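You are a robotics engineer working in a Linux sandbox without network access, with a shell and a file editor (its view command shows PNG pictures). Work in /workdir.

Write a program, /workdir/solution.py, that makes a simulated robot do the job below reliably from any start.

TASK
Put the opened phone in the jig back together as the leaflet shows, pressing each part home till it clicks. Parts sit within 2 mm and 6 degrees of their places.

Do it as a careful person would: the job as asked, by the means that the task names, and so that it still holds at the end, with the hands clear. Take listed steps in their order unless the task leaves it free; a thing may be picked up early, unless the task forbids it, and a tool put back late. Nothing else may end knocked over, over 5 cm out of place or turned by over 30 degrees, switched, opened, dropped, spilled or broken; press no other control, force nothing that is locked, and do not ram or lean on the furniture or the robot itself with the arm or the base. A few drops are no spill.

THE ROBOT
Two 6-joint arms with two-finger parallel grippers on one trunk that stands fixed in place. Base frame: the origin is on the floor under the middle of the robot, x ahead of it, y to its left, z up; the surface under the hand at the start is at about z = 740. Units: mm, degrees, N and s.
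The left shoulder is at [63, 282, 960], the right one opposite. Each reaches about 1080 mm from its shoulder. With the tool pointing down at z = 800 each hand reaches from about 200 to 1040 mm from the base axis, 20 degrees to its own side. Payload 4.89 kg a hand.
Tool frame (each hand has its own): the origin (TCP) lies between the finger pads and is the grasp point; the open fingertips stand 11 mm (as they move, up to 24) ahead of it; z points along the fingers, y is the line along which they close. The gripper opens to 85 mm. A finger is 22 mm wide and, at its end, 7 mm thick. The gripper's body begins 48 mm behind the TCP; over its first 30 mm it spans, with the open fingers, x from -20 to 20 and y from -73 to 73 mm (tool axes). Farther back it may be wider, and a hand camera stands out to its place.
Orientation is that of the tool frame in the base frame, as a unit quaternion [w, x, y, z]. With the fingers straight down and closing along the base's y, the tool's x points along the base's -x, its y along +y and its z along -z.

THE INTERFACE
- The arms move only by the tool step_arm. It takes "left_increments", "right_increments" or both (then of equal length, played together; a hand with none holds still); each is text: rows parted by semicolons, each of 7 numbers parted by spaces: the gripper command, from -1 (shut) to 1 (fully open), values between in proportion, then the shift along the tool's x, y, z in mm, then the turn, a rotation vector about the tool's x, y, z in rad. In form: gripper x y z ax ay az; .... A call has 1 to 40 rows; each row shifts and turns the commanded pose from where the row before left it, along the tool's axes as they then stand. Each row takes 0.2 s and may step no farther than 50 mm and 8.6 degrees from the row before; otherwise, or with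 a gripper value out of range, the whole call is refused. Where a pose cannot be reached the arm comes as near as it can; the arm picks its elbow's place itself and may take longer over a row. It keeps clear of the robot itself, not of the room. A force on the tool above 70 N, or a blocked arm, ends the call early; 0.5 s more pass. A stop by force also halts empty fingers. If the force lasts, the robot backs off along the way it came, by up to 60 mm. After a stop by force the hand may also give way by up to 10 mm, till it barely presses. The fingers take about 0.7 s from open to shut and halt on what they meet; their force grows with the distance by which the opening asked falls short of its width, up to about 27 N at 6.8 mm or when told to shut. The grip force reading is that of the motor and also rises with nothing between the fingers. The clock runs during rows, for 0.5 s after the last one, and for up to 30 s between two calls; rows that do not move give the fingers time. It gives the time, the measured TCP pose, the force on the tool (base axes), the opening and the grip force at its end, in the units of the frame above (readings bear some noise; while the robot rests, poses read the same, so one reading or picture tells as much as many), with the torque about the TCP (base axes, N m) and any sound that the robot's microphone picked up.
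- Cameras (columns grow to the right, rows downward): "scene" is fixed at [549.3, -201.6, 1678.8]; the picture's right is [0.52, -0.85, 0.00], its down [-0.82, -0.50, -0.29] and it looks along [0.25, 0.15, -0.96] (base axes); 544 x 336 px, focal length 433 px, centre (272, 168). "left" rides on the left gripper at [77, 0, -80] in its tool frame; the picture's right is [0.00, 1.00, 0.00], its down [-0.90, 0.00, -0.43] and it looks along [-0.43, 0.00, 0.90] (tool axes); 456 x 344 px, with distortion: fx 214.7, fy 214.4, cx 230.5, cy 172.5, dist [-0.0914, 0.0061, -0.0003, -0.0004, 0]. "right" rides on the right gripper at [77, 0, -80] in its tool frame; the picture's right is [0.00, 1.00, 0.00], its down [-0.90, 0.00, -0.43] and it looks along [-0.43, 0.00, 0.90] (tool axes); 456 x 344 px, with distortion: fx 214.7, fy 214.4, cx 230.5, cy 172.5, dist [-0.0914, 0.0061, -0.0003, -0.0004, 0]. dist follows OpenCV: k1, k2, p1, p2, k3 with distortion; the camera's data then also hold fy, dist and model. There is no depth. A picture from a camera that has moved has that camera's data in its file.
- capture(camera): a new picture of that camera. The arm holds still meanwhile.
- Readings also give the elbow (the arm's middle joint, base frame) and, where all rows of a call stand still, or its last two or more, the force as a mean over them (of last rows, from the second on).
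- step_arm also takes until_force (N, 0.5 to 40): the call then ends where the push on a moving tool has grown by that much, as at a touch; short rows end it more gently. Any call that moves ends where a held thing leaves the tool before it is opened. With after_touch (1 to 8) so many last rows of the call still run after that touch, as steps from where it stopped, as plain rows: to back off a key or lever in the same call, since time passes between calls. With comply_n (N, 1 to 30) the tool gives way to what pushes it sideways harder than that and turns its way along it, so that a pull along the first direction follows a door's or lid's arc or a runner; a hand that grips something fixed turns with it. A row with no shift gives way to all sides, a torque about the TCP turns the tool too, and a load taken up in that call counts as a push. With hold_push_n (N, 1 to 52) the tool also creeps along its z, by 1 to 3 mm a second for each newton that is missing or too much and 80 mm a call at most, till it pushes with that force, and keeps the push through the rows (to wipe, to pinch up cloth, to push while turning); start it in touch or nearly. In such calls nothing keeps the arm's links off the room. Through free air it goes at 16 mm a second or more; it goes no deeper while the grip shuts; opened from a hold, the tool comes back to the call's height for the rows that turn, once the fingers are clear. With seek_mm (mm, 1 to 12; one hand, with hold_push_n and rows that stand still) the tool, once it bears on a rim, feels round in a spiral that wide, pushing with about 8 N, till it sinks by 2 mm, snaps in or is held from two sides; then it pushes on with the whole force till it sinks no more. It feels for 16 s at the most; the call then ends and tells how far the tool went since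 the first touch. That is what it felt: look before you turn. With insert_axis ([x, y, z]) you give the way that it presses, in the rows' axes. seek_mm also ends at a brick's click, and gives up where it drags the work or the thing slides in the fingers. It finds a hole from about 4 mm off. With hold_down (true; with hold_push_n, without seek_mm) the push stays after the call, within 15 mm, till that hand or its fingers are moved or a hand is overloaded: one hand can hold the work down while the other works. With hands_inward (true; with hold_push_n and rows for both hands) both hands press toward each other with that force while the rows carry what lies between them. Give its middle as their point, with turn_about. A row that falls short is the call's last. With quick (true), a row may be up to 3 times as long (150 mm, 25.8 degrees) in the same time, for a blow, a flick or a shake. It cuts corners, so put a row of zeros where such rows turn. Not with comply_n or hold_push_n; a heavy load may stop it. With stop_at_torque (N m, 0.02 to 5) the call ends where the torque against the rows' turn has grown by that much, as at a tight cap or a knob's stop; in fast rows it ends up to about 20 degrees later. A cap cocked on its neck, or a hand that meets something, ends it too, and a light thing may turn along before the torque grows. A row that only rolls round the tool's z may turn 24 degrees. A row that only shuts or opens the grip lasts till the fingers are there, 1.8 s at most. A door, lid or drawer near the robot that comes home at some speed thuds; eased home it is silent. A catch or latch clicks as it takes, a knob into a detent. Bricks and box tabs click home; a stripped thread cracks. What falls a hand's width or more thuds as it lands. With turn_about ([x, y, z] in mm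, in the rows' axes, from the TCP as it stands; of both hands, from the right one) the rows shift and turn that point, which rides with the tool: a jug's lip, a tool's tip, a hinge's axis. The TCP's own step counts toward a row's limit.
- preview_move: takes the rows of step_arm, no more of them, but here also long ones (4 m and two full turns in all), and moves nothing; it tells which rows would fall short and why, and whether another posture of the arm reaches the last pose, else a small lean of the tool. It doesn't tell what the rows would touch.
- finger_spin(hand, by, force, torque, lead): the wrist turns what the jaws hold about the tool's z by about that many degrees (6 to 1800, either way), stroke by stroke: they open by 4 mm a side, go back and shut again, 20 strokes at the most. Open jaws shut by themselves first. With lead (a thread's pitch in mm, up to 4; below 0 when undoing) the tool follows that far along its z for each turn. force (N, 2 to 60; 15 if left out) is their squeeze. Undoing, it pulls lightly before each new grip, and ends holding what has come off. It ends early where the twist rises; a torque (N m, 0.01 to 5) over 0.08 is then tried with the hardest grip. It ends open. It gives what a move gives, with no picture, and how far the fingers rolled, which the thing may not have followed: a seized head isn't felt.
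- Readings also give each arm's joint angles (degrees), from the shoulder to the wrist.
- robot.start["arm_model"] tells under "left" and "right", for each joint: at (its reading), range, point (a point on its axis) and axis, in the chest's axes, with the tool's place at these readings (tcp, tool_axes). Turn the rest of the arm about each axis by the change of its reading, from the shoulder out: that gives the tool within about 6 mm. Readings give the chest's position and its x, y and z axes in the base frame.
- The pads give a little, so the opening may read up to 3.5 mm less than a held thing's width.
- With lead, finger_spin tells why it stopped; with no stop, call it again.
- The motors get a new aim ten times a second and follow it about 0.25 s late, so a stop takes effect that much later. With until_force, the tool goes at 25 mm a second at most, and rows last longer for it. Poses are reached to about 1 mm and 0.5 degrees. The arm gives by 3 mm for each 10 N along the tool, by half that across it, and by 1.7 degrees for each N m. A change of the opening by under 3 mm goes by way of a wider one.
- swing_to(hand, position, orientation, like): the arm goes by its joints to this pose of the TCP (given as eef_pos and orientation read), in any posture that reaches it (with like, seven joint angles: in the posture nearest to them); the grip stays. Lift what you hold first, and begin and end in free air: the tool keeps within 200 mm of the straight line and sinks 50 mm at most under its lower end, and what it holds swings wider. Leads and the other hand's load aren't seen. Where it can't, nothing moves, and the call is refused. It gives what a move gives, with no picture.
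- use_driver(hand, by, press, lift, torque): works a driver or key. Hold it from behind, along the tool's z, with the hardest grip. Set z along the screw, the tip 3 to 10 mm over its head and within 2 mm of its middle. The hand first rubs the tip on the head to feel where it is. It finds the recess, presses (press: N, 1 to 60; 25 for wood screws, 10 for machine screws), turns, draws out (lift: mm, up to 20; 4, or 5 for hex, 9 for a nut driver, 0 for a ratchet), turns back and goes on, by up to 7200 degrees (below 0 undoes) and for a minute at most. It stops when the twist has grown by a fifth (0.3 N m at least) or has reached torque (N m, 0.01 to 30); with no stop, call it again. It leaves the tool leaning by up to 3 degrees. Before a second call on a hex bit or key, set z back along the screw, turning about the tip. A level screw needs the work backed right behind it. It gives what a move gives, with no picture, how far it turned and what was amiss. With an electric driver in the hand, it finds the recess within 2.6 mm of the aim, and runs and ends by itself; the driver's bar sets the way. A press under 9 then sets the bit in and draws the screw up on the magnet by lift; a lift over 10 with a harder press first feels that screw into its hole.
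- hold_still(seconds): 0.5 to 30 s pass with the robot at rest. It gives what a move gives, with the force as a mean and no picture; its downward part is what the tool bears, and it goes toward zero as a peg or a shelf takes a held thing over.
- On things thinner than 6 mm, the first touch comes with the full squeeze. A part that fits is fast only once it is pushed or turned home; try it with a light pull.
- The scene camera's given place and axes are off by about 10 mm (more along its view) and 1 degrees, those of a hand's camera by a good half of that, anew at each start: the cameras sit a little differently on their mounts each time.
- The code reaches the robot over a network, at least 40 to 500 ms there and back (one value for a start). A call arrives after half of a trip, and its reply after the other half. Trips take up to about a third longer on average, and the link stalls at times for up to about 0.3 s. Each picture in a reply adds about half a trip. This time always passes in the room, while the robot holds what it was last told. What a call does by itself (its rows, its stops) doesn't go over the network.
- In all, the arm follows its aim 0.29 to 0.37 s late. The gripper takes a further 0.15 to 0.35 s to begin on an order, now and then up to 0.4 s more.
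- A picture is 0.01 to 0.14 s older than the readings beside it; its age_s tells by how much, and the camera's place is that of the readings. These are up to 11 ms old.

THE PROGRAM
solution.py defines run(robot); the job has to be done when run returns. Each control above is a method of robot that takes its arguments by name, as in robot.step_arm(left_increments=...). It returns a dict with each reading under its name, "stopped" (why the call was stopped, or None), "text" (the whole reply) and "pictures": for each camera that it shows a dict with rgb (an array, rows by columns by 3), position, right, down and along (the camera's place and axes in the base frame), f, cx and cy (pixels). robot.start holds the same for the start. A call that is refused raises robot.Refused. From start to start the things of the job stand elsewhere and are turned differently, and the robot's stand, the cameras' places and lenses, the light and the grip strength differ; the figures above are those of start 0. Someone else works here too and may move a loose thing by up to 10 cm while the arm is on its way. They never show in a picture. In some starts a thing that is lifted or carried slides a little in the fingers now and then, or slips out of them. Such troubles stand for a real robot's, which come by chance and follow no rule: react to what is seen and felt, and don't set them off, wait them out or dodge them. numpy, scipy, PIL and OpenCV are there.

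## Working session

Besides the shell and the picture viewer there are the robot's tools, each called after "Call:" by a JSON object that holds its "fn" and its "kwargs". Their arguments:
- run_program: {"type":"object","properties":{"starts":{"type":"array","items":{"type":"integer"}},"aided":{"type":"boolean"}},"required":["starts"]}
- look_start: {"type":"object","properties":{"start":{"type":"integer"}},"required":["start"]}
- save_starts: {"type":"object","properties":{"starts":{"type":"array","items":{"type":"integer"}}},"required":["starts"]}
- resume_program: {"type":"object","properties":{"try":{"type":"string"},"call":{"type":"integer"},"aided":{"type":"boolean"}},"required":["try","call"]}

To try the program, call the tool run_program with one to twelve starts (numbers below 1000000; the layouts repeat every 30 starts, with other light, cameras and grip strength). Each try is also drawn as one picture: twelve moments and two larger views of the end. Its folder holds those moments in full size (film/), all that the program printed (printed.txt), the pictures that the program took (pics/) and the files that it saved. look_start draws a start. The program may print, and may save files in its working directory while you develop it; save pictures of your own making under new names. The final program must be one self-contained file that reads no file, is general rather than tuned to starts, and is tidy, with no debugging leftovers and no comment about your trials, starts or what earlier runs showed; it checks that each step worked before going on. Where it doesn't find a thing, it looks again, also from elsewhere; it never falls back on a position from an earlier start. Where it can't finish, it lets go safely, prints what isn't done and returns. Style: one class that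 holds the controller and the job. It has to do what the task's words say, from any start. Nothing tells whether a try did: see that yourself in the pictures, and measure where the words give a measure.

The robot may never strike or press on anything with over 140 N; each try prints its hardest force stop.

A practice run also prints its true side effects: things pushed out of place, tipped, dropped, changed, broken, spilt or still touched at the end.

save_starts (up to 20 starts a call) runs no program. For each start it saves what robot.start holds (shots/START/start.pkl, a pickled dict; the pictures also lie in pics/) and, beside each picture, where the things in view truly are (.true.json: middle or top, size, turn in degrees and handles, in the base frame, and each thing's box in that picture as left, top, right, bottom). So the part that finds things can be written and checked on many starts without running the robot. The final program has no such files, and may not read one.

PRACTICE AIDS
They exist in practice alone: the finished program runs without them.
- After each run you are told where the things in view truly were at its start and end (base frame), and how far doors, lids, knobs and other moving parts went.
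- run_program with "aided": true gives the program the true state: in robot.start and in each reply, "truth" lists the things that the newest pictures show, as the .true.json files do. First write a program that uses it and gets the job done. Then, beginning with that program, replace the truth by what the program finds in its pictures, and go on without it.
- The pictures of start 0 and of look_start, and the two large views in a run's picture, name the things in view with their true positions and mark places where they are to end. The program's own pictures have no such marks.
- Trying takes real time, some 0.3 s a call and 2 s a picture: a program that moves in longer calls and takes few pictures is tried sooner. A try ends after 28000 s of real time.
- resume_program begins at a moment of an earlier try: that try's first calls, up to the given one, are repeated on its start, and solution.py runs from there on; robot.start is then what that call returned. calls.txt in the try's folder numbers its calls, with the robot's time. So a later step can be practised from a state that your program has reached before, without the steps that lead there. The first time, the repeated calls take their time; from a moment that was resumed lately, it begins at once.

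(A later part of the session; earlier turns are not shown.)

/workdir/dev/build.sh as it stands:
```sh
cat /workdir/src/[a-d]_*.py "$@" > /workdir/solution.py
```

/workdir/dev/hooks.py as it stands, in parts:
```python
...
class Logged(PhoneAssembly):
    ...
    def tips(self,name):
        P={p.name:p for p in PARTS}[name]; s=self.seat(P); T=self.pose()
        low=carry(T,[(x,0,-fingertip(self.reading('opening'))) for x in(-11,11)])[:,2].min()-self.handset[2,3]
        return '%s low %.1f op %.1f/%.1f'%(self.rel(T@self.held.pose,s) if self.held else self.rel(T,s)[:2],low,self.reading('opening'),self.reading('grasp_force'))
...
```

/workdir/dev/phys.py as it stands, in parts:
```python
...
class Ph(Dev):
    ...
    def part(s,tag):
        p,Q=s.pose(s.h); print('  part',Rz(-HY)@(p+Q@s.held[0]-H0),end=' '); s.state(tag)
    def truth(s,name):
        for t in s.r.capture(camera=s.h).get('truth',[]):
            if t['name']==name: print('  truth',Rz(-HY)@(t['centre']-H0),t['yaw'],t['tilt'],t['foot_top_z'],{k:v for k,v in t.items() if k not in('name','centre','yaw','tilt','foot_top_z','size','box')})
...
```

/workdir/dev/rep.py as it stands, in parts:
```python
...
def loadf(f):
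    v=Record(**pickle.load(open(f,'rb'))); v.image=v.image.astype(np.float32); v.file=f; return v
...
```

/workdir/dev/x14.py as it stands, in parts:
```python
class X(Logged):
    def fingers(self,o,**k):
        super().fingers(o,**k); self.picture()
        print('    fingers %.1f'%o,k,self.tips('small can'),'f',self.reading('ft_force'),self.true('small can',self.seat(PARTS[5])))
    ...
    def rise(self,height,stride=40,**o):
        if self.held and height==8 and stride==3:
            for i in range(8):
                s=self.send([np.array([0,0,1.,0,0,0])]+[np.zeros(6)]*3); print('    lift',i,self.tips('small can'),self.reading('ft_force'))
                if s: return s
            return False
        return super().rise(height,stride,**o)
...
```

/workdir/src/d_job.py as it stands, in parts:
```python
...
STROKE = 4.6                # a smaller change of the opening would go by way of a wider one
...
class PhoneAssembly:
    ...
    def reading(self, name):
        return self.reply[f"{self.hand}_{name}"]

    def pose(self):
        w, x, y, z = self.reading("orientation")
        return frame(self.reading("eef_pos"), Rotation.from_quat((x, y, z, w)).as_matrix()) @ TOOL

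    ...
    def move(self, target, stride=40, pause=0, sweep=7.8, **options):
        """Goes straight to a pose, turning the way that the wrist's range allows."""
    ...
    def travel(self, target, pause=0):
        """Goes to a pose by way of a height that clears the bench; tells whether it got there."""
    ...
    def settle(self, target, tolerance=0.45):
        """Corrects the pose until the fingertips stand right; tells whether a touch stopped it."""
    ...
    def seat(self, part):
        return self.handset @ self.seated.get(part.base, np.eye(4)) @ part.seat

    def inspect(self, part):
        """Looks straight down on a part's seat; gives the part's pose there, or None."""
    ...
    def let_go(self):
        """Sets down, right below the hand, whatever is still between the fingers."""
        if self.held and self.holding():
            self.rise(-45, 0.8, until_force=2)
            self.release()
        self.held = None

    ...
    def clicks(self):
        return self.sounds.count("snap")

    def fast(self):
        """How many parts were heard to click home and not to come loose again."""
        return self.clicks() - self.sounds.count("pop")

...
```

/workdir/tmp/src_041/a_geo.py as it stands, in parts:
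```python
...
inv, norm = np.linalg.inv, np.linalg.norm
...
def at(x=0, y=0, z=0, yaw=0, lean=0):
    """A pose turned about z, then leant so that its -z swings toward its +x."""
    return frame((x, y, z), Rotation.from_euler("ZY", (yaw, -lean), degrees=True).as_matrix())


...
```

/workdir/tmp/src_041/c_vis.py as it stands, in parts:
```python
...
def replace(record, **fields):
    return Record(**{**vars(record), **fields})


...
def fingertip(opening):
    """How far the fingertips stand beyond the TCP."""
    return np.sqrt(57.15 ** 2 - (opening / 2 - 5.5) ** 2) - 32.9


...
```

Call:
{"fn": "resume_program", "kwargs": {"try": "042_start112", "call": 327, "aided": true}}

```text
start 112: the program ran to its end; ended at 654 s after 63 calls; force stops 0; side effects: none; picture: runs/044_start112/film.png
truly, at the start (base frame, mm): earpiece middle [608.0, 94.0, 755.0], turned -36.0 degrees; small camera middle [637.0, 140.0, 755.0], turned -36.0 degrees; green port board middle [885.0, -250.0, 755.0], turned -51.0 degrees; blue main board middle [498.0, 54.0, 754.0], turned 54.0 degrees; large shield can middle [536.0, -14.0, 753.0], turned -36.0 degrees; small shield can middle [570.0, 38.0, 753.0], turned -36.0 degrees; large camera middle [595.0, 180.0, 755.0], turned -36.0 degrees; sim card middle [950.0, -200.0, 753.0], turned -51.0 degrees; grey camera cover middle [551.0, 130.0, 752.0], turned -36.0 degrees; black loudspeaker middle [847.0, -204.0, 753.0], turned -51.0 degrees; orange-tipped battery middle [801.0, -279.0, 756.0], turned 129.0 degrees; teal back cover middle [819.0, 45.0, 758.0], turned -49.0 degrees; blue parts rest middle [554.0, 86.0, 746.0], turned -36.0 degrees; phone leaflet middle [927.0, 192.0, 873.0], turned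 -50.0 degrees; open handset middle [742.0, -50.0, 754.0], turned -45.0 degrees; blue parts rest middle [819.0, 45.0, 749.0], turned -49.0 degrees
truly, at the end (base frame, mm): earpiece middle [699.0, -7.0, 755.0], turned -45.0 degrees; small camera middle [712.0, 5.0, 755.0], turned 45.0 degrees; coin motor middle [798.0, -75.0, 755.0], turned -147.0 degrees; green port board middle [778.0, -96.0, 755.0], turned -45.0 degrees; blue main board middle [739.0, -46.0, 754.0], turned -45.0 degrees; large shield can middle [536.0, -14.0, 753.0], turned -36.0 degrees; small shield can middle [698.0, -31.0, 755.0], turned -63.0 degrees; large camera middle [595.0, 180.0, 755.0], turned -36.0 degrees; grey camera cover middle [551.0, 130.0, 752.0], turned -36.0 degrees; black loudspeaker middle [847.0, -204.0, 753.0], turned -51.0 degrees; orange-tipped battery middle [801.0, -279.0, 756.0], turned 129.0 degrees; teal back cover middle [819.0, 45.0, 758.0], turned -49.0 degrees; open handset middle [743.0, -50.0, 754.0], turned -45.0 degrees; blue parts rest middle [819.0, 45.0, 749.0], turned -49.0 degrees; blue parts rest middle [554.0, 86.0, 746.0], turned -36.0 degrees; phone leaflet middle [927.0, 192.0, 873.0], turned -50.0 degrees
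                                                                                                                                                                                                                                                                                                                                                                                                                                                                                                                                                                                                                                                                                                                                                                                                                                                                                                                                                                                                                                                                                                                                                                                                                                                                                                                                                                                                                                                                                                                                                                                                                                                                                                                                                                                                                                                                                                                                                                                                                                                                                                                                                                                                                                                                                                                                                                                                                                                                                                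                                                                                                end
```

```bash
cd /workdir && cp tmp/solution_042.py solution.py; for d in $(ls -d runs/04[3-4]*); do echo $d; grep -v '^ *end$' $d/printed.txt | cut -c1-200; done
```

```text
runs/043_start112
   HEARD ['snap', 'snap', 'snap', 'snap', 'snap'] t 505.4
calibrated right [  3.33  -1.01 -11.37] [-0.32 -0.28 -0.34] sd 0.38 8 [-0.64  1.02  0.19  0.07] handset [ 0.09 -0.08  0.42 -0.11] t 531.9
  survey 8 5 t 551.0
  examined m1.59 L0.90 tilt 3 [-45.28 -18.81   5.34 172.83] true [ -0.35  -0.42 179.27] tilt 0 z [2. 5.]
way [ -0.39  -0.59  24.39 172.83] 11.0
    fingers 17.0 {'hold_push_n': 3} [-0.32 -0.65] low 2.8 op 16.9/0.1 f [1.5, 0.8, 4.0] true [-0.53 -0.86 -7.89] tilt 0 z [2. 5.]
    fingers 8.0 {'hold_push_n': 3} [-0.88 -0.94] low 2.3 op 7.5/0.6 f [0.7, -0.7, 2.4] true [-0.53  0.55 -9.89] tilt 6 z [1. 4.]
  gripped right 11.0 yaw 128 lean 20 [0.73 0.41 0.69] op 7.5 0.6 true [-0.6   1.6  -2.63] tilt 6 z [1. 4.]
   HEARD ['snap'] t 597.5
    lift 0 [ 0.21 -1.36  2.45 -7.25] low 2.9 op 7.2/0.2 [0.5, -1.3, 1.9]
    lift 1 [ 0.59 -0.95  2.94 -7.24] low 3.4 op 7.2/0.1 [0.1, -0.1, 0.8]
    lift 2 [ 0.52 -0.73  3.74 -7.24] low 4.2 op 7.2/0.0 [-0.4, 0.7, -0.2]
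    lift 3 [ 1.23 -1.72  4.74 -7.24] low 5.2 op 7.2/0.0 [-0.4, -0.2, -0.2]
    lift 4 [ 1.93 -1.16  5.74 -7.24] low 6.2 op 7.2/0.1 [-0.2, 0.2, 0.6]
    lift 5 [ 1.93 -1.16  5.74 -7.24] low 6.2 op 7.2/0.0 [0.2, -0.3, -0.4]
    lift 6 [ 2.85 -1.37  7.44 -7.24] low 7.9 op 7.2/0.0 [0.5, -1.4, -0.1]
    lift 7 [ 2.71 -1.37  8.34 -7.24] low 8.8 op 7.2/0.1 [0.5, 0.0, 0.5]
picked False [0.5, 0.0, 0.5] ['snap']
  examined m1.59 L0.91 tilt 4 [-45.12 -18.14   3.99  -8.91] true [ 0.36 -0.3  -0.09] tilt 0 z [1. 4.]
way [-0.04  0.22 23.03 81.09] 13.0
    fingers 19.0 {'hold_push_n': 3} [-0.11  1.12] low 1.8 op 19.5/0.9 f [0.5, 0.9, 2.7] true [-0.53  0.55 -8.89] tilt 0 z [1. 4.]
   HEARD ['pop'] t 638.0
    fingers 10.0 {'hold_push_n': 3} [-0.46  0.34] low 2.2 op 9.8/1.5 f [0.3, 0.2, 4.0] true [-1.95  0.55 -2.89] tilt 6 z [1. 4.]
  gripped right 13.0 yaw 36 lean 20 [0.82 0.44 2.1 ] op 9.8 1.5 true [-1.59  0.24  5.97] tilt 6 z [1. 4.]
    lift 0 [-0.44 -0.39  0.99 -8.86] low 2.7 op 9.1/0.1 [0.2, -0.8, 1.0]
   STOPPED stopped in row 4 (right hand): the held thing left the tool; the commanded pose is now the measured one
    lift 1 [-0.85 -0.77  2.29 -8.87] low 4.0 op 9.1/0.2 [0.7, -0.3, 1.9]
picked False [0.7, -0.3, 1.9] ['snap', 'pop']
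  examined m1.66 L0.91 tilt 0 [-45.88 -18.05   5.09 -17.51] true [-0.28 -0.42 -0.38] tilt 0 z [2. 5.]
way [-0.83  0.15 21.83 72.49] 13
  blocked small can [ 0.87 -0.26  2.45]
picked False [0.4, -0.2, -0.3] ['snap', 'pop']
  examined m1.61 L0.91 tilt 1 [-45.93 -17.88   4.99 -17.55] true [ 0.25  0.3  -0.33] tilt 0 z [2. 5.]
way [-0.88  0.32 21.74 72.45] 13
  blocked small can [-0.7  -0.07  2.55]
picked False [0.6, 0.4, 0.5] ['snap', 'pop']
runs/044_start112
   HEARD ['snap', 'snap', 'snap', 'snap', 'snap'] t 545.0
calibrated right [  3.28  -1.01 -11.18] [-0.3  -0.25 -0.36] sd 0.32 8 [-0.63  0.94  0.14  0.08] handset [-0.08 -0.1   0.13 -0.02] t 571.5
  survey 8 5 t 591.3
  examined m1.64 L0.92 tilt 0 [-45.2  -18.49   4.02 -17.69] true [ 0.39  0.36 -0.29] tilt 0 z [1. 4.]
way [ -0.31  -0.24  23.07 162.31] 11.0
    fingers 17.0 {'hold_push_n': 3} [ 0.04 -0.64] low 3.6 op 17.2/0.6 f [-0.2, 0.1, 3.4] true [ -0.39   0.63 -17.98] tilt 0 z [1. 4.]
    fingers 8.0 {'hold_push_n': 3} [-0.39  0.21] low 2.3 op 10.0/5.9 f [-0.4, 0.3, 2.9] true [ -0.39   0.63 -17.98] tilt 0 z [1. 4.]
  gripped right 11.0 yaw 117 lean 20 [ 0.99 -0.4   2.08] op 10.0 5.9 true [-0.67  0.35  0.04] tilt 0 z [1. 4.]
    lift 0 [  0.12  -0.05   0.52 -18.03] low 2.3 op 10.0/5.4 [0.5, -0.8, 0.9]
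    lift 1 [  0.56  -0.64   1.22 -17.94] low 3.0 op 10.1/5.6 [0.6, 2.3, -0.5]
    lift 2 [  0.43  -0.56   3.02 -18.02] low 4.8 op 10.1/6.0 [0.0, 0.6, -0.2]
    lift 3 [  1.02  -0.64   2.92 -18.01] low 4.7 op 10.3/6.4 [-1.1, 2.4, -0.3]
    lift 4 [  1.07  -0.49   3.82 -18.02] low 5.6 op 10.3/5.9 [-0.8, -0.2, -0.7]
    lift 5 [  1.23  -0.28   5.22 -18.01] low 7.0 op 10.3/5.5 [-2.1, 1.5, -0.1]
    lift 6 [  1.21  -1.05   5.92 -18.02] low 7.7 op 10.3/5.3 [-1.9, 1.1, 0.1]
    lift 7 [  1.37  -1.27   6.72 -18.01] low 8.5 op 10.3/5.2 [-2.4, 3.7, 0.4]
picked True [-2.4, 3.7, 0.4] []
   STOPPED stopped in row 3 (right hand): the held thing left the tool; the commanded pose is now the measured one
  inspected m0.64 q1.00 [  0.08   0.64 -17.54] true [  0.32  -0.07 -17.98] tilt 0 z [1. 4.]
```

```bash
cd /workdir && for r in $(grep -l INJECT runs/*/printed.txt | cut -d/ -f2 | cut -d_ -f1 | sort -u); do echo "## $r"; python3 dev/sum2.py $r "small can" | cut -c1-170; done | tail -62; grep -l INJECT dev/*.py; grep -l "squared" tmp/src_*/d_job.py | tail -1
```

```text
## 022
small can
  10  m G inj(-2.9,0.9,0) [-4.0,0.5,0/-0] snap S [-0.2,-0.1,4/4] [-0.3,0.3,4/4]
  11  m m G inj(2.4,1.5,0) T [2.6,2.0,1/-0 t7] snap S [0.4,0.2,-0/-0] [0.6,0.3,-0/-0]
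  12  m G inj(0.0,0.0,-9) [0.8,0.7,-11/-11] snap S [0.6,0.1,-10/-10] [0.7,0.3,-9/-10] OFF
  6   m G inj(2.5,-0.3,0) [2.8,-0.2,0/0] snap S [-0.3,-0.0,1/0] [-0.2,-0.0,1/0]
  7   m G inj(2.2,1.9,0) [1.9,2.0,-0/-1 t7] snap S [-0.2,-0.1,-0/-1] [-0.1,-0.1,-0/-1]
  9   m G inj(1.9,1.7,0) [2.0,2.9,-0/-1 t7] snap S [0.4,0.4,-1/-1] [0.3,0.5,-1/-1]
dev/sum2.py
dev/x6.py
tmp/src_022/d_job.py
```

```bash
cd /workdir && ls runs/044_start112/film; cat dev/x10.py; cat dev/cfg.py
```

```text
00_503s.png
01_503s.png
02_530s.png
03_530s.png
04_561s.png
05_561s.png
06_591s.png
07_591s.png
08_623s.png
09_623s.png
10_654s.png
11_654s.png
class Y(Logged):
    """flip every part once (FLIPS), or drop it once on its way"""
    rng=None; dropping=False; done=(); skip=(); flips=False
    def send(self,steps,openings=None,**k):
        if self.dropping and norm(steps[0][:2])>8 and self.dropping==2: self.dropping=1
        elif self.dropping and norm(steps[0][:2])>8:
            self.dropping=False; i=max(0,int(self.rng.integers(-1,sum(norm(s)>0 for s in steps)))); a=self.asked[self.hand]
            steps=(list(steps)+[np.zeros(6)]*3)[:i+3]; print('  DROP %d'%i)
            super().send(steps,[a]*i+[a+10]*3); self.fingers(a); return True
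        return super().send(steps,openings,**k)
    def put(self,part):
        if part.name not in self.done and part.name in DROPS: self.done+=(part.name,); self.dropping=int(self.rng.integers(1,3))
        try: return super().put(part)
        finally: self.dropping=False
    def assemble(self,part):
        if part.name in self.skip: return
        try: super().assemble(part)
        except RuntimeError as e:
            print('  GAVE UP',e); self.let_go()
            self.seated[part.name]=inv(self.handset)@self.seat(part)
            while self.clicks()-self.sounds.count('pop')<len(self.seated): self.sounds.append('snap'); self.nsound+=1
            if part.name=='main board': self.skip+=tuple(p.name for p in PARTS if p.base)
    def find(self,part,w):
        pose=super().find(part,w)
        if self.flips and part.name not in self.done and pose is not None:
            self.done+=(part.name,); print('  DROP flip'); return pose@FLIP
        return pose
def run(robot):
    j=Y(robot); j.rng=np.random.default_rng(int(abs(robot.start['left_eef_pos'][0])*10)+SEED); j.flips=FLIPS; j.skip=SKIP; j.run()
run=guarded(run)
ATTEMPTS=10
ATTEMPTS=14
SEED=2; FLIPS=False; SKIP=(); DROPS=('main board','camera cover','loudspeaker','battery','back cover')
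```

```bash
cd /workdir && grep -n -B14 -A6 '"squared"' tmp/src_022/d_job.py | cut -c1-130; python3 dev/sum2.py 022 "large can" "large camera" "sim card" earpiece "small camera" "port board"| cut -c1-150; python3 - <<'EOF'
import glob,re,numpy as np
np.set_printoptions(suppress=True,precision=1,linewidth=200)
D={}
for d in sum((glob.glob('/workdir/runs/%s_*'%r) for r in ('023','024','025','034','036','038')),[]):
    if d.endswith(('034_start47','034_start49')): continue
    for b in re.split(r'\n(?===)',open(d+'/printed.txt').read())[1:]:
        name=b[3:].split(' t ')[0]; m=re.findall(r'inspected m[\d.]+ q[\d.]+ \[([^\]]*)\] true \[([^\]]*)\]',b)
        if m and 'LOST' not in b:
            f=lambda s:[float(x) for x in s.split()]
            D.setdefault(name,[]).append(f(m[0][1])+f(m[-1][1]))
for n,v in D.items():
    v=np.array(v); v[:,[2,5]]=(v[:,[2,5]]+45)%90-45
    if n!='coin motor': print('%-13s'%n,len(v),'first sd',v[:,:3].std(0),'mean',v[:,:3].mean(0),'yaw top',np.sort(abs(v[:,2]))[-4:],'| last yaw',np.sort(abs(v[:,5]))[-3:],'d',np.sort(np.hypot(v[:,3],v[:,4]))[-2:])
EOF
```

```text
471-            self.rise(-45, 0.8, until_force=2)
472-            self.release()
473-        self.held = None
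474-
475-    def square(self, part, pose):
476-        """Sets a part straight in its seat, by closing the fingers on its upper edge."""
477-        turn, width, x, y = part.grips[0]
478-        target = self.seat(part) @ at(x, y, 0, turn)
479-        target[2, 3] = self.handset[2, 3] + part.clear + fingertip(width)
480-        self.asked[self.hand] = width + 7.5
481-        self.travel(at(z=5) @ target)
482-        if not self.move(target, 0.5, until_force=2):
483-            self.settle(target, 0.35)
484-            self.centre(width)
485:        self.note("squared", part.name)
486-        self.release()
487-
488-    def slide(self, part, pose):
489-        """Draws a part that lies a little off toward its seat, under a light fingertip."""
490-        seat = self.seat(part)
491-        yaw = wrap(yaw_of(pose) - yaw_of(seat), part.period or 1e-6)
small camera
  10  m G inj(0.7,-0.3,9) [-0.7,0.7,3/7] Q [-1.1,0.7,3/7] snap P [-0.9,0.6,2/6]
  11  m G inj(0.9,0.6,9) T [-1.0,0.5,2/7] Q [-0.3,-0.0,0/7] snap P [-0.8,0.0,-0/7]
  12  m G inj(0.1,-0.3,9) T [-0.5,0.3,2/7] Q [-0.5,1.0,3/7] snap P [-0.6,0.8,2/7]
  6   m G inj(0.9,-0.7,9) [-0.7,0.5,2/8] Q [-0.6,0.5,4/8] snap S [-0.3,0.4,0/8] [-0.3,0.1,2/8]
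  7   m G inj(-0.0,-0.8,9) [-1.1,0.5,7/9] Q [-0.8,0.5,-8/-10] snap S [-0.0,-0.0,-4/-9] [-0.2,-0.2,-4/-9]
  9   m G inj(-0.7,0.2,9) T [-0.2,0.4,3/9] Q [-0.3,0.6,2/9] snap P [-0.2,0.9,1/8]
earpiece
  10  m G inj(0.0,0.0,-9) [-1.2,0.3,-4/-4] snap S [-0.2,-0.1,-2/-2] [-0.2,0.1,-2/-2]
  11  m G inj(2.3,1.2,0) [2.3,1.5,-0/0] snap S [-0.3,0.2,-0/0] [-0.5,0.1,-0/0]
  12  m G inj(0.0,0.0,-9) [-0.8,0.4,-5/-6] snap S [-0.8,0.5,-3/-4] [-0.7,0.3,-4/-4]
  6   m G inj(0.0,0.0,-9) [-0.0,-0.1,-6/-6] snap S [-0.0,0.1,-5/-5] [-0.2,0.0,-4/-5]
  7   m G inj(-2.5,-1.3,0) T [-1.1,-0.2,-2/-1 t27] snap P [-0.3,-0.3,-1/-1]
  9   m G inj(0.0,0.0,9) [-0.0,1.0,-2/-3] snap P [-0.1,0.5,-3/-3]
port board
  10  m G inj(-1.9,1.3,0) T [0.6,0.8,5/4] S [0.2,0.3,2/1] snap P [0.2,0.6,1/1]
  11  m G inj(-1.3,2.6,0) T [0.7,0.4,1/1] snap P [0.5,0.6,1/1]
  12  m G inj(0.0,0.0,9) T [0.2,0.2,-6/-6] S [0.5,0.1,-2/-3] snap P [0.7,0.7,-0/-1]
  6   m G inj(-0.6,-2.6,0) T [0.3,-2.5,-2/-2] snap S [1.0,-0.2,-1/-2] [0.4,0.1,-1/-2]
  7   m G inj(-0.4,-2.4,0) T [-0.2,-2.5,-0/-1] snap S [0.2,0.5,-0/-1] [0.2,0.4,-0/-1]
  9   m G inj(-0.7,2.4,0) [-1.0,1.4,3/3] S [0.6,-0.1,5/5 t3] S snap [0.3,-0.1,2/1] [0.7,-0.2,1/1]
large can
  10  m G inj(-1.0,2.7,0) t8 T [-1.0,1.9,0/-0] snap S [-0.4,0.1,0/1] [-0.3,-0.0,0/1]
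  11  m m G inj(0.0,0.0,-9) T [0.2,0.1,-9/-9] snap S [0.3,0.1,-4/-4] [0.3,0.0,-4/-4]
  12  m G inj(1.2,-2.7,0) T [0.7,-2.4,-0/0] snap S [0.7,-0.0,3/2] [0.7,0.0,2/2]
  6   m G inj(0.0,0.0,9) [-0.1,0.2,9/9] snap S [-0.2,0.4,3/2] [0.1,0.4,3/2]
  7   m G inj(0.0,0.0,-9) [0.4,-0.8,-9/-9] snap S [-0.1,-0.3,-6/-6] [-0.2,-0.5,-6/-6]
  9   m G inj(0.0,0.0,9) [0.4,0.2,9/10] snap S [0.2,0.4,5/5] [0.2,0.4,5/5]
large camera
  10  m G inj(2.2,0.7,0) [2.0,0.8,-1/-0] snap S [-0.0,-0.4,-0/-0] [-0.1,-0.4,-0/-0]
  11  m G inj(-0.5,-2.5,0) [-0.0,-2.2,0/1] snap S [0.2,0.5,-1/-1] [0.2,0.6,-2/-1]
  12  m G inj(-2.8,0.8,0) [-2.0,0.2,-0/0] snap S [-0.8,-0.1,0/0 t3] [-0.9,0.1,0/0 t3]
  6   m G inj(0.0,0.0,9) [-0.1,0.6,8/9] snap S [0.2,0.5,8/8] [0.1,0.5,8/8] OFF
  7   m G inj(-1.6,2.0,0) [-1.1,2.1,0/0] snap S [-0.1,-0.5,0/0] [-0.3,-0.4,0/0]
  9   m G inj(0.0,0.0,9) [0.2,-0.1,9/10] snap S [0.3,0.3,2/3] [0.3,0.4,2/3]
sim card
  10  m G inj(-2.0,2.4,0) [-1.8,2.3,0/-0] snap S [-0.3,-0.7,-0/-0] [-0.3,-0.5,-1/-0]
  11  m G8 inj(0.0,0.0,9) [0.2,0.5,9/10] snap S [-0.3,0.2,10/10] [-0.3,0.1,9/10] OFF
  12  m G14 inj(0.0,0.0,9) [0.7,0.2,9/9] snap S [0.2,0.3,1/2] [0.4,0.0,1/2]
  6   m G inj(2.1,1.6,0) [1.7,2.5,-0/-1] snap S [-0.8,0.2,-0/-1] [-0.7,0.1,-0/-1]
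  7   m G22 inj(0.1,-2.8,0) [-0.6,-0.1,-0/0] snap P [-1.0,-0.2,0/0]
  9   m G4 inj(-0.2,2.3,0) [-0.3,0.0,-0/-0] snap P [-0.4,0.5,-0/-0]
small camera  43 first sd [0.4 0.3 1.8] mean [ 0.2  0.1 -0.3] yaw top [3.1 3.8 4.9 6.8] | last yaw [3.8 4.9 6.8] d [1.1 1.2]
earpiece      43 first sd [0.5 0.5 1.2] mean [-0.1  0.1 -0.1] yaw top [2.  2.  4.  4.1] | last yaw [2.  4.  4.1] d [1.1 1.1]
port board    44 first sd [0.4 0.6 1.7] mean [-0.1  0.2 -0.5] yaw top [3.  3.  3.1 6. ] | last yaw [1.2 1.3 2.1] d [1.  1.1]
main board    30 first sd [0.4 0.6 0.4] mean [ 0.1 -0.1  0.2] yaw top [1.  1.  1.1 1.2] | last yaw [1.  1.1 1.2] d [1.1 1.2]
small can     44 first sd [0.4 0.4 0.7] mean [-0.   0.1 -0.1] yaw top [0.8 0.9 2.3 2.8] | last yaw [0.9 2.3 2.8] d [1.  1.2]
large can     44 first sd [0.5 0.4 1.1] mean [-0.  -0.1 -0.1] yaw top [0.7 0.9 0.9 7. ] | last yaw [0.9 0.9 4. ] d [1.  1.1]
large camera  42 first sd [0.5 0.3 0.6] mean [ 0.1 -0.  -0.1] yaw top [0.9 1.  1.6 1.6] | last yaw [1.  1.6 1.6] d [1.1 1.8]
sim card      44 first sd [0.5 0.4 1. ] mean [-0.1  0.3 -0. ] yaw top [1.8 1.9 2.2 2.3] | last yaw [1.9 2.2 2.3] d [1.1 1.1]
camera cover  32 first sd [0.3 0.3 0.3] mean [ 0.2  0.2 -0.1] yaw top [0.9 0.9 0.9 0.9] | last yaw [0.2 0.9 0.9] d [1.1 1.2]
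loudspeaker   31 first sd [0.5 0.5 0.5] mean [-0.  -0.3  0. ] yaw top [0.2 1.  1.1 2. ] | last yaw [0.2 1.1 2. ] d [1.1 1.1]
battery       37 first sd [0.3 0.3 0.1] mean [-0.1  0.1  0. ] yaw top [0.2 0.2 0.2 0.2] | last yaw [0.2 0.2 0.2] d [1.  1.2]
back cover    31 first sd [0.6 0.4 0.1] mean [-0.1  0.2  0. ] yaw top [0.1 0.1 0.2 0.2] | last yaw [0.1 0.2 0.2] d [0.9 0.9]
```

```bash
cd /workdir && python3 - <<'EOF'
import glob,re,numpy as np
out=[]
for d in sum((glob.glob('/workdir/runs/%s_*'%r) for r in ('023','024','025','034','036','038')),[]):
    if d.endswith(('034_start47','034_start49')): continue
    for b in re.split(r'\n(?===)',open(d+'/printed.txt').read())[1:]:
        name=b[3:].split(' t ')[0]; m=re.findall(r'inspected m[\d.]+ q[\d.]+ \[([^\]]*)\] true \[([^\]]*)\]',b)
        if m and 'LOST' not in b and name=='small camera':
            y=(float(m[0][1].split()[2])+45)%90-45; out.append((abs(y),y,d,b))
out.sort(reverse=True)
print([(o[2][14:].replace('_start',':'),round(o[1])) for o in out[:16]])
for o in out[:3]: print(o[2]); print('\n'.join(l[:170] for l in o[3].split('\n')[2:]))
EOF
python3 - <<'EOF'
exec(open('/workdir/dev/rep.py').read())
for f in sorted(glob.glob('/workdir/runs/044_start112/v*.pkl'))[-4:]:
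    v=loadf(f); print(f[-26:],[(n,t['centre'],t['tilt']) for n,t in v.truth.items() if n in('open handset','small shield can')])
EOF
```

```text
[('038:66', -7), ('036:51', -5), ('036:54', -4), ('036:58', -3), ('023:14', 3), ('034:45', 3), ('034:43', 2), ('038:68', 2), ('023:21', -2), ('038:69', -2), ('038:67', -2), ('034:46', 1), ('036:55', 1), ('023:24', -1), ('023:23', 1), ('034:41', -1)]
/workdir/runs/038_start66
  gripped right 8 yaw 47 lean 0 [-0.14 -0.06 -0.24] op 7.8 19.6 true [ 0.38  0.17 89.82] tilt 0 z [0. 4.]
  over [ 0.67 -1.4   7.71 -0.22] low 7.4 op 7.8/20.2 true [ 0.85 -0.04 90.39] tilt 0 z [ 8. 12.]
  touched [-0.34  1.47  4.   -0.11] low 3.7 op 7.8/19.4 f [-0.4, 0.6, 0.8]
  releasing [-0.41 -0.03  4.1  -0.01] low 3.8 op 7.8/19.7 f [0.0, 0.3, -0.5]
  inspected m0.41 q0.90 [ 0.51  0.32 -2.78] true [ 0.1  -0.03 83.17] tilt 0 z [1. 5.]
   HEARD ['snap'] t 129.1
  pressed [4.98 0.48] low 3.8 op 0.0/15.1 f [-1.2, -0.5, 0.3]
  inspected m0.43 q0.94 [ 0.48  0.36 -1.71] true [ 0.81  0.68 83.17] tilt 0 z [0. 4.]
  done small camera True
/workdir/runs/036_start51
  gripped right 8 yaw 58 lean 0 [-0.02 -0.3  -0.56] op 8.3 24.1 true [ 0.19 -0.26 91.69] tilt 0 z [1. 5.]
  over [-1.07 -1.18  8.28  0.03] low 7.7 op 8.3/24.0 true [ 0.51  0.24 91.03] tilt 0 z [ 9. 13.]
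  releasing [ 0.38 -0.01  3.14  0.03] low 2.5 op 8.3/24.3 f [-0.1, -0.2, 0.7]
  inspected m0.41 q0.76 [-0.39  0.1   0.54] true [ 0.14 -0.23 85.06] tilt 0 z [1. 5.]
   HEARD ['snap'] t 126.4
  pressed [7.21 0.91] low 4.1 op 0.2/19.6 f [0.3, -0.6, 0.3]
  inspected m0.39 q0.82 [-0.45  0.34 -0.49] true [ 0.14 -0.23 85.06] tilt 0 z [0. 4.]
  done small camera True
/workdir/runs/036_start54
  gripped right 8 yaw 32 lean 0 [ 0.47 -0.63 -0.52] op 8.6 17.9 true [  0.28   0.45 -90.05] tilt 11 z [0. 5.]
  over [0.32 0.31 7.7  0.16] low 7.2 op 8.6/17.8 true [  1.09  -0.01 -89.97] tilt 10 z [ 8. 13.]
  releasing [-0.13 -0.29  3.23 -0.35] low 2.7 op 8.6/17.4 f [0.2, -0.6, -0.2]
  inspected m0.48 q0.80 [-0.42  0.21  1.14] true [ -0.01   0.29 -93.81] tilt 0 z [1. 5.]
   HEARD ['snap'] t 149.1
  pressed [6.29 0.1 ] low 3.9 op 0.1/33.9 f [0.2, 0.1, 0.8]
  inspected m0.41 q0.79 [0.01 0.01 0.27] true [ -0.01   0.29 -93.81] tilt 0 z [0. 4.]
  done small camera True
112/v022_fingers_start.pkl [('small shield can', [698.0, -30.0, 755.0], 0), ('open handset', [742.0, -49.0, 754.0], 0)]
112/v023_fingers_start.pkl [('small shield can', [698.0, -30.0, 755.0], 0), ('open handset', [742.0, -49.0, 754.0], 0)]
art112/v024_pick_start.pkl [('small shield can', [698.0, -30.0, 755.0], 0), ('open handset', [742.0, -49.0, 754.0], 0)]
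112/v025_inspect_start.pkl [('small shield can', [698.0, -31.0, 755.0], 0), ('open handset', [743.0, -50.0, 754.0], 0)]
```

```bash
cd /workdir && cat > dev/x15.py <<'EOF'

class X(Logged):
    TEST=('small camera','earpiece','small can','large can','large camera','sim card'); done=()
    def square(self,part,error=np.eye(4),gap=1.7):
        turn,width,x,y=part.grips[0]
        target=self.seat(part)@error@at(x,y,fingertip(width)-1.5,turn)
        self.asked[self.hand]=width+7; t=0
        if self.travel(at(z=6)@target) and not self.settle(at(z=5)@target,0.6):
            if self.move(target,0.5,until_force=2):
                target[2,3]=self.pose()[2,3]+0.2; t=1
            self.settle(target)
            self.fingers(width-gap+STROKE); self.fingers(width-gap)
            print('  SQ t%d g%.1f'%(t,gap),self.tips(part.name),self.reading('ft_force'))
            self.fingers(width+STROKE); self.rise(8,4)
    def put(self,part):
        if part.name in self.TEST and part.name not in self.done:
            self.done+=(part.name,); r=self.rng; c=self.clicks()
            big=lambda: r.choice([-1,1])*(r.uniform(7,16) if part.base else 8)
            self.held.pose=self.held.pose@at(yaw=big())
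            if not super().put(part): return False
            for k in range(3):
                if k: print('  DISTURB'); self.square(part,at(*r.uniform(-1.5,1.5,2)*bool(part.base),0,big()),1.0)
                self.inspect(part)
                if self.clicks()>c: break
                print('  FIX'); self.square(part,gap=r.choice([0.7,1.7])); self.inspect(part)
                if self.clicks()>c: break
            print('  END'); return True
        return super().put(part)
    def assemble(self,part):
        if part.name in self.TEST+('main board',):
            try: super().assemble(part)
            except RuntimeError as e:
                print('  GAVE UP',e); self.let_go(); self.seated[part.name]=inv(self.handset)@self.seat(part)
                while self.fast()<len(self.seated): self.sounds.append('snap'); self.nsound+=1
ATTEMPTS=3
def run(robot):
    j=X(robot); j.rng=np.random.default_rng(int(abs(robot.start['left_eef_pos'][0])*10)); j.run()
def run(robot,f=run):
    import traceback,sys
    try: f(robot)
    except Exception: traceback.print_exc(file=sys.stdout)
    print('\n'*3000)
EOF
cat > dev/sum8.py <<'EOF'
import sys,re,glob
D={}
for d in sorted(glob.glob('/workdir/runs/%s_*'%sys.argv[1])):
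    txt='\n'.join(l.rstrip() for l in open(d+'/printed.txt') if l.strip())
    if 'Traceback' in txt: print(d,txt[txt.index('Traceback'):][-500:])
    for b in re.split(r'\n(?===)',txt)[1:]:
        ls=b.split('\n'); name=ls[0][3:].split(' t ')[0]; o=[]
        for l in ls[1:]:
            l=l.strip(); w=l.split()[0]; N=[[float(x) for x in g.split()] for g in re.findall(r'\[([-\d\. e+]*)\]',l)]; t=re.findall(r'tilt (\d+)',l)
            if w=='inspected':
                n=N[1] if len(N)>1 else N[0]; dist=(n[0]**2+n[1]**2)**.5
                o.append('[%.0f%s%s]'%((n[2]+45)%90-45,' d%.0f'%dist if dist>1.6 else '',' t'+t[-1] if t and int(t[-1])>2 else ''))
            elif w=='SQ': o.append('(%s%s %s)'%('T' if 't1' in l else '',re.search(r'low (\S+)',l)[1],'a' if 'g0.7' in l else 'b' if 'g1.7' in l else 'D'))
            elif w=='HEARD': o.append(l[7:l.index(']')].replace("'",''))
            elif w in('LOST','STOPPED','blocked','GAVE','MISSED'): o.append(w)
            elif w=='END': o.append('|')
            elif w=='gripped': o.append('G')
            elif w=='slid': o.append('S')
        D.setdefault(name,[]).append(' %-3s'%d.split('start')[-1]+' '.join(o))
for k,v in D.items():
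    if k!='main board' and (len(sys.argv)<3 or k in sys.argv[2:]): print(k); print('\n'.join(v))
EOF
sh dev/build.sh dev/hooks.py dev/x15.py
```

```text
(no output)
```

Call:
{"fn": "run_program", "kwargs": {"starts": [1,2,3,4,6,7,8,9], "aided": true}}

```text
start 1: the program ran to its end; ended at 1327 s after 784 calls; force stops 0; side effects: none; picture: runs/045_start1/film.png
truly, at the start (base frame, mm): earpiece middle [620.0, 113.0, 755.0], turned -28.0 degrees; small camera middle [642.0, 162.0, 755.0], turned -28.0 degrees; green port board middle [899.0, -220.0, 755.0], turned -44.0 degrees; blue main board middle [517.0, 57.0, 754.0], turned 62.0 degrees; large shield can middle [564.0, -5.0, 753.0], turned -28.0 degrees; small shield can middle [591.0, 51.0, 753.0], turned -28.0 degrees; large camera middle [594.0, 196.0, 755.0], turned -28.0 degrees; sim card middle [958.0, -163.0, 753.0], turned -44.0 degrees; grey camera cover middle [558.0, 140.0, 752.0], turned -28.0 degrees; black loudspeaker middle [856.0, -178.0, 753.0], turned -44.0 degrees; orange-tipped battery middle [819.0, -259.0, 756.0], turned 136.0 degrees; teal back cover middle [847.0, 16.0, 758.0], turned -44.0 degrees; blue parts rest middle [567.0, 97.0, 746.0], turned -28.0 degrees; open handset middle [742.0, -50.0, 754.0], turned -45.0 degrees; phone leaflet middle [988.0, 137.0, 873.0], turned -48.0 degrees; blue parts rest middle [879.0, -198.0, 746.0], turned -44.0 degrees
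truly, at the end (base frame, mm): earpiece middle [700.0, -7.0, 755.0], turned -48.0 degrees; small camera middle [712.0, 5.0, 755.0], turned 48.0 degrees; green port board middle [899.0, -220.0, 755.0], turned -44.0 degrees; blue main board middle [739.0, -46.0, 754.0], turned -45.0 degrees; large shield can middle [738.0, -22.0, 755.0], turned -44.0 degrees; small shield can middle [698.0, -31.0, 755.0], turned -40.0 degrees; large camera middle [711.0, -18.0, 756.0], turned 46.0 degrees; sim card middle [716.0, -44.0, 755.0], turned -44.0 degrees; grey camera cover middle [558.0, 140.0, 752.0], turned -28.0 degrees; black loudspeaker middle [856.0, -178.0, 753.0], turned -44.0 degrees; orange-tipped battery middle [819.0, -259.0, 756.0], turned 136.0 degrees; teal back cover middle [847.0, 16.0, 758.0], turned -44.0 degrees

start 2: the program ran to its end; ended at 1292 s after 763 calls; force stops 0; side effects: none; picture: runs/045_start2/film.png
truly, at the start (base frame, mm): earpiece middle [615.0, 88.0, 755.0], turned -67.0 degrees; small camera middle [663.0, 113.0, 755.0], turned -67.0 degrees; green port board middle [943.0, -195.0, 755.0], turned -42.0 degrees; blue main board middle [501.0, 111.0, 754.0], turned 23.0 degrees; large shield can middle [497.0, 33.0, 753.0], turned -67.0 degrees; small shield can middle [553.0, 59.0, 753.0], turned -67.0 degrees; large camera middle [648.0, 169.0, 755.0], turned -67.0 degrees; sim card middle [1000.0, -135.0, 753.0], turned -42.0 degrees; grey camera cover middle [585.0, 149.0, 752.0], turned -67.0 degrees; black loudspeaker middle [899.0, -154.0, 753.0], turned -42.0 degrees; orange-tipped battery middle [866.0, -236.0, 756.0], turned 138.0 degrees; teal back cover middle [855.0, 4.0, 758.0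], turned -52.0 degrees; blue parts rest middle [565.0, 110.0, 746.0], turned -67.0 degrees; open handset middle [742.0, -50.0, 754.0], turned -45.0 degrees; blue parts rest middle [922.0, -173.0, 746.0], turned -42.0 degrees; charger board middle [967.0, -313.0, 757.0], turned -45.0 degrees
truly, at the end (base frame, mm): green port board middle [943.0, -195.0, 755.0], turned -42.0 degrees; blue main board middle [738.0, -46.0, 754.0], turned -45.0 degrees; large shield can middle [737.0, -22.0, 755.0], turned -47.0 degrees; small shield can middle [698.0, -30.0, 755.0], turned -44.0 degrees; sim card middle [716.0, -44.0, 755.0], turned -45.0 degrees; grey camera cover middle [585.0, 149.0, 752.0], turned -67.0 degrees; black loudspeaker middle [899.0, -154.0, 753.0], turned -42.0 degrees; orange-tipped battery middle [866.0, -236.0, 756.0], turned 138.0 degrees; teal back cover middle [855.0, 4.0, 758.0], turned -52.0 degrees

start 3: the program ran to its end; ended at 1386 s after 735 calls; force stops 0; side effects: none; picture: runs/045_start3/film.png
truly, at the start (base frame, mm): earpiece middle [640.0, 119.0, 755.0], turned -38.0 degrees; small camera middle [669.0, 164.0, 755.0], turned -38.0 degrees; green port board middle [907.0, -208.0, 755.0], turned -32.0 degrees; blue main board middle [528.0, 83.0, 754.0], turned 52.0 degrees; large shield can middle [563.0, 14.0, 753.0], turned -38.0 degrees; small shield can middle [599.0, 64.0, 753.0], turned -38.0 degrees; large camera middle [629.0, 206.0, 755.0], turned -38.0 degrees; sim card middle [952.0, -140.0, 753.0], turned -32.0 degrees; grey camera cover middle [583.0, 158.0, 752.0], turned -38.0 degrees; black loudspeaker middle [856.0, -176.0, 753.0], turned -32.0 degrees; orange-tipped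 battery middle [837.0, -263.0, 756.0], turned 148.0 degrees; teal back cover middle [789.0, 63.0, 758.0], turned -38.0 degrees; blue parts rest middle [585.0, 114.0, 746.0], turned -38.0 degrees; blue parts rest middle [789.0, 63.0, 749.0], turned -38.0 degrees; phone leaflet middle [981.0, 127.0, 873.0], turned -45.0 degrees; blue parts rest middle [882.0, -191.0, 746.0], turned -32.0 degrees
truly, at the end (base frame, mm): earpiece middle [699.0, -7.0, 755.0], turned -48.0 degrees; small camera middle [712.0, 5.0, 755.0], turned 51.0 degrees; green port board middle [907.0, -208.0, 755.0], turned -32.0 degrees; blue main board middle [738.0, -46.0, 754.0], turned -45.0 degrees; large shield can middle [737.0, -22.0, 755.0], turned -44.0 degrees; small shield can middle [698.0, -31.0, 755.0], turned -54.0 degrees; large camera middle [710.0, -18.0, 756.0], turned 46.0 degrees; sim card middle [716.0, -45.0, 755.0], turned -41.0 degrees; grey camera cover middle [583.0, 158.0, 752.0], turned -38.0 degrees; black loudspeaker middle [856.0, -176.0, 753.0], turned -32.0 degrees; orange-tipped battery middle [837.0, -263.0, 756.0], turned 148.0 degrees; teal back cover middle [789.0, 63.0, 758.0], turned -38.0 degrees

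start 4: the program ran to its end; ended at 1245 s after 762 calls; force stops 0; side effects: none; picture: runs/045_start4/film.png
truly, at the start (base frame, mm): earpiece middle [650.0, 111.0, 755.0], turned -60.0 degrees; green port board middle [942.0, -193.0, 755.0], turned -53.0 degrees; blue main board middle [533.0, 119.0, 754.0], turned 30.0 degrees; large shield can middle [540.0, 42.0, 753.0], turned -60.0 degrees; small shield can middle [592.0, 75.0, 753.0], turned -60.0 degrees; large camera middle [672.0, 196.0, 755.0], turned -60.0 degrees; sim card middle [1009.0, -145.0, 753.0], turned -53.0 degrees; grey camera cover middle [612.0, 168.0, 752.0], turned -60.0 degrees; black loudspeaker middle [906.0, -145.0, 753.0], turned -53.0 degrees; orange-tipped battery middle [857.0, -218.0, 756.0], turned 127.0 degrees; teal back cover middle [830.0, 51.0, 758.0], turned -41.0 degrees; blue parts rest middle [597.0, 126.0, 746.0], turned -60.0 degrees; open handset middle [742.0, -50.0, 754.0], turned -45.0 degrees; blue parts rest middle [830.0, 51.0, 749.0], turned -41.0 degrees
truly, at the end (base frame, mm): earpiece middle [699.0, -6.0, 755.0], turned -49.0 degrees; green port board middle [942.0, -193.0, 755.0], turned -53.0 degrees; blue main board middle [739.0, -45.0, 754.0], turned -45.0 degrees; large shield can middle [738.0, -22.0, 755.0], turned -44.0 degrees; small shield can middle [698.0, -30.0, 755.0], turned -43.0 degrees; large camera middle [711.0, -17.0, 756.0], turned -135.0 degrees; sim card middle [716.0, -44.0, 756.0], turned -50.0 degrees; grey camera cover middle [612.0, 168.0, 752.0], turned -60.0 degrees; black loudspeaker middle [906.0, -145.0, 753.0], turned -53.0 degrees; orange-tipped battery middle [857.0, -218.0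, 756.0], turned 127.0 degrees; teal back cover middle [830.0, 51.0, 758.0], turned -41.0 degrees

start 6: the program ran to its end; ended at 1045 s after 659 calls; force stops 0; side effects: none; picture: runs/045_start6/film.png
truly, at the start (base frame, mm): earpiece middle [654.0, 117.0, 755.0], turned -43.0 degrees; green port board middle [874.0, -212.0, 755.0], turned -46.0 degrees; blue main board middle [540.0, 91.0, 754.0], turned 47.0 degrees; large shield can middle [569.0, 19.0, 753.0], turned -43.0 degrees; small shield can middle [610.0, 66.0, 753.0], turned -43.0 degrees; large camera middle [651.0, 205.0, 755.0], turned -43.0 degrees; sim card middle [934.0, -156.0, 753.0], turned -46.0 degrees; grey camera cover middle [602.0, 160.0, 752.0], turned -43.0 degrees; black loudspeaker middle [832.0, -169.0, 753.0], turned -46.0 degrees; orange-tipped battery middle [793.0, -248.0, 756.0], turned 134.0 degrees; teal back cover middle [815.0, 35.0, 758.0], turned -42.0 degrees; blue parts rest middle [599.0, 116.0, 746.0], turned -43.0 degrees; blue parts rest middle [815.0, 35.0, 749.0], turned -42.0 degrees; phone leaflet middle [966.0, 140.0, 873.0], turned -47.0 degrees; open handset middle [742.0, -50.0, 754.0], turned -45.0 degrees
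truly, at the end (base frame, mm): earpiece middle [699.0, -7.0, 755.0], turned -41.0 degrees; green port board middle [874.0, -212.0, 755.0], turned -46.0 degrees; blue main board middle [739.0, -46.0, 754.0], turned -45.0 degrees; large shield can middle [738.0, -22.0, 755.0], turned -45.0 degrees; small shield can middle [698.0, -31.0, 755.0], turned -55.0 degrees; large camera middle [711.0, -18.0, 756.0], turned 56.0 degrees; sim card middle [716.0, -44.0, 756.0], turned -39.0 degrees; grey camera cover middle [602.0, 160.0, 752.0], turned -43.0 degrees; black loudspeaker middle [832.0, -169.0, 753.0], turned -46.0 degrees; orange-tipped battery middle [793.0, -248.0, 756.0], turned 134.0 degrees; teal back cover middle [815.0, 35.0, 758.0], turned -42.0 degrees

start 7: the program ran to its end; ended at 1153 s after 736 calls; force stops 0; side effects: none; picture: runs/045_start7/film.png
truly, at the start (base frame, mm): earpiece middle [625.0, 100.0, 755.0], turned -43.0 degrees; small camera middle [659.0, 142.0, 755.0], turned -43.0 degrees; green port board middle [946.0, -189.0, 755.0], turned -45.0 degrees; blue main board middle [511.0, 74.0, 754.0], turned 47.0 degrees; large shield can middle [539.0, 2.0, 753.0], turned -43.0 degrees; small shield can middle [580.0, 49.0, 753.0], turned -43.0 degrees; large camera middle [622.0, 187.0, 755.0], turned -43.0 degrees; sim card middle [1005.0, -133.0, 753.0], turned -45.0 degrees; grey camera cover middle [573.0, 143.0, 752.0], turned -43.0 degrees; black loudspeaker middle [904.0, -147.0, 753.0], turned -45.0 degrees; orange-tipped battery middle [867.0, -227.0, 756.0], turned 135.0 degrees; teal back cover middle [864.0, 14.0, 758.0], turned -50.0 degrees; blue parts rest middle [570.0, 99.0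, 746.0], turned -43.0 degrees; open handset middle [742.0, -50.0, 754.0], turned -45.0 degrees; blue parts rest middle [926.0, -167.0, 746.0], turned -45.0 degrees; charger board middle [967.0, -313.0, 757.0], turned -45.0 degrees
truly, at the end (base frame, mm): green port board middle [946.0, -189.0, 755.0], turned -45.0 degrees; blue main board middle [739.0, -46.0, 754.0], turned -45.0 degrees; large shield can middle [737.0, -22.0, 755.0], turned -43.0 degrees; small shield can middle [698.0, -31.0, 755.0], turned -45.0 degrees; large camera middle [711.0, -18.0, 756.0], turned 45.0 degrees; sim card middle [716.0, -45.0, 755.0], turned -45.0 degrees; grey camera cover middle [573.0, 143.0, 752.0], turned -43.0 degrees; black loudspeaker middle [904.0, -147.0, 753.0], turned -45.0 degrees; orange-tipped battery middle [867.0, -227.0, 756.0], turned 135.0 degrees; teal back cover middle [864.0, 14.0, 758.0], turned -50.0 degrees

start 8: the program ran to its end; ended at 1100 s after 709 calls; force stops 0; side effects: none; picture: runs/045_start8/film.png
truly, at the start (base frame, mm): earpiece middle [623.0, 74.0, 755.0], turned -70.0 degrees; small camera middle [673.0, 96.0, 755.0], turned -70.0 degrees; green port board middle [918.0, -191.0, 755.0], turned -55.0 degrees; blue main board middle [510.0, 103.0, 754.0], turned 20.0 degrees; large shield can middle [502.0, 26.0, 753.0], turned -70.0 degrees; small shield can middle [560.0, 49.0, 753.0], turned -70.0 degrees; large camera middle [660.0, 154.0, 755.0], turned -70.0 degrees; sim card middle [986.0, -145.0, 753.0], turned -55.0 degrees; grey camera cover middle [596.0, 137.0, 752.0], turned -70.0 degrees; black loudspeaker middle [883.0, -141.0, 753.0], turned -55.0 degrees; orange-tipped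 battery middle [832.0, -213.0, 756.0], turned 125.0 degrees; teal back cover middle [811.0, 37.0, 758.0], turned -37.0 degrees; phone leaflet middle [907.0, 231.0, 873.0], turned -48.0 degrees; blue parts rest middle [574.0, 99.0, 746.0], turned -70.0 degrees; open handset middle [742.0, -50.0, 754.0], turned -45.0 degrees; blue parts rest middle [811.0, 37.0, 749.0], turned -37.0 degrees
truly, at the end (base frame, mm): earpiece middle [699.0, -7.0, 755.0], turned -41.0 degrees; green port board middle [918.0, -191.0, 755.0], turned -55.0 degrees; blue main board middle [739.0, -46.0, 754.0], turned -44.0 degrees; large shield can middle [737.0, -22.0, 755.0], turned -42.0 degrees; small shield can middle [698.0, -31.0, 755.0], turned -46.0 degrees; large camera middle [710.0, -18.0, 756.0], turned -135.0 degrees; sim card middle [716.0, -44.0, 755.0], turned -48.0 degrees; grey camera cover middle [596.0, 137.0, 752.0], turned -70.0 degrees; black loudspeaker middle [883.0, -141.0, 753.0], turned -55.0 degrees; orange-tipped battery middle [832.0, -213.0, 756.0], turned 125.0 degrees; teal back cover middle [811.0, 37.0, 758.0], turned -37.0 degrees

start 9: the program ran to its end; ended at 1562 s after 772 calls; force stops 0; side effects: none; picture: runs/045_start9/film.png
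truly, at the start (base frame, mm): earpiece middle [667.0, 116.0, 755.0], turned -63.0 degrees; green port board middle [901.0, -227.0, 755.0], turned -33.0 degrees; blue main board middle [551.0, 131.0, 754.0], turned 27.0 degrees; large shield can middle [553.0, 53.0, 753.0], turned -63.0 degrees; small shield can middle [607.0, 84.0, 753.0], turned -63.0 degrees; large camera middle [694.0, 200.0, 755.0], turned -63.0 degrees; sim card middle [947.0, -159.0, 753.0], turned -33.0 degrees; grey camera cover middle [632.0, 175.0, 752.0], turned -63.0 degrees; black loudspeaker middle [851.0, -194.0, 753.0], turned -33.0 degrees; orange-tipped battery middle [831.0, -280.0, 756.0], turned 147.0 degrees; teal back cover middle [831.0, 28.0, 758.0], turned -45.0 degrees; open handset middle [742.0, -50.0, 754.0], turned -45.0 degrees; blue parts rest middle [615.0, 135.0, 746.0], turned -63.0 degrees; blue parts rest middle [877.0, -209.0, 746.0], turned -33.0 degrees; blue parts rest middle [831.0, 28.0, 749.0], turned -45.0 degrees
truly, at the end (base frame, mm): green port board middle [901.0, -227.0, 755.0], turned -33.0 degrees; blue main board middle [738.0, -46.0, 754.0], turned -46.0 degrees; large shield can middle [737.0, -22.0, 755.0], turned -44.0 degrees; small shield can middle [698.0, -30.0, 755.0], turned -46.0 degrees; sim card middle [716.0, -44.0, 755.0], turned -46.0 degrees; grey camera cover middle [632.0, 175.0, 752.0], turned -63.0 degrees; black loudspeaker middle [851.0, -194.0, 753.0], turned -33.0 degrees; orange-tipped battery middle [831.0, -280.0, 756.0], turned 147.0 degrees; teal back cover middle [831.0, 28.0, 758.0], turned -45.0 degrees
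```

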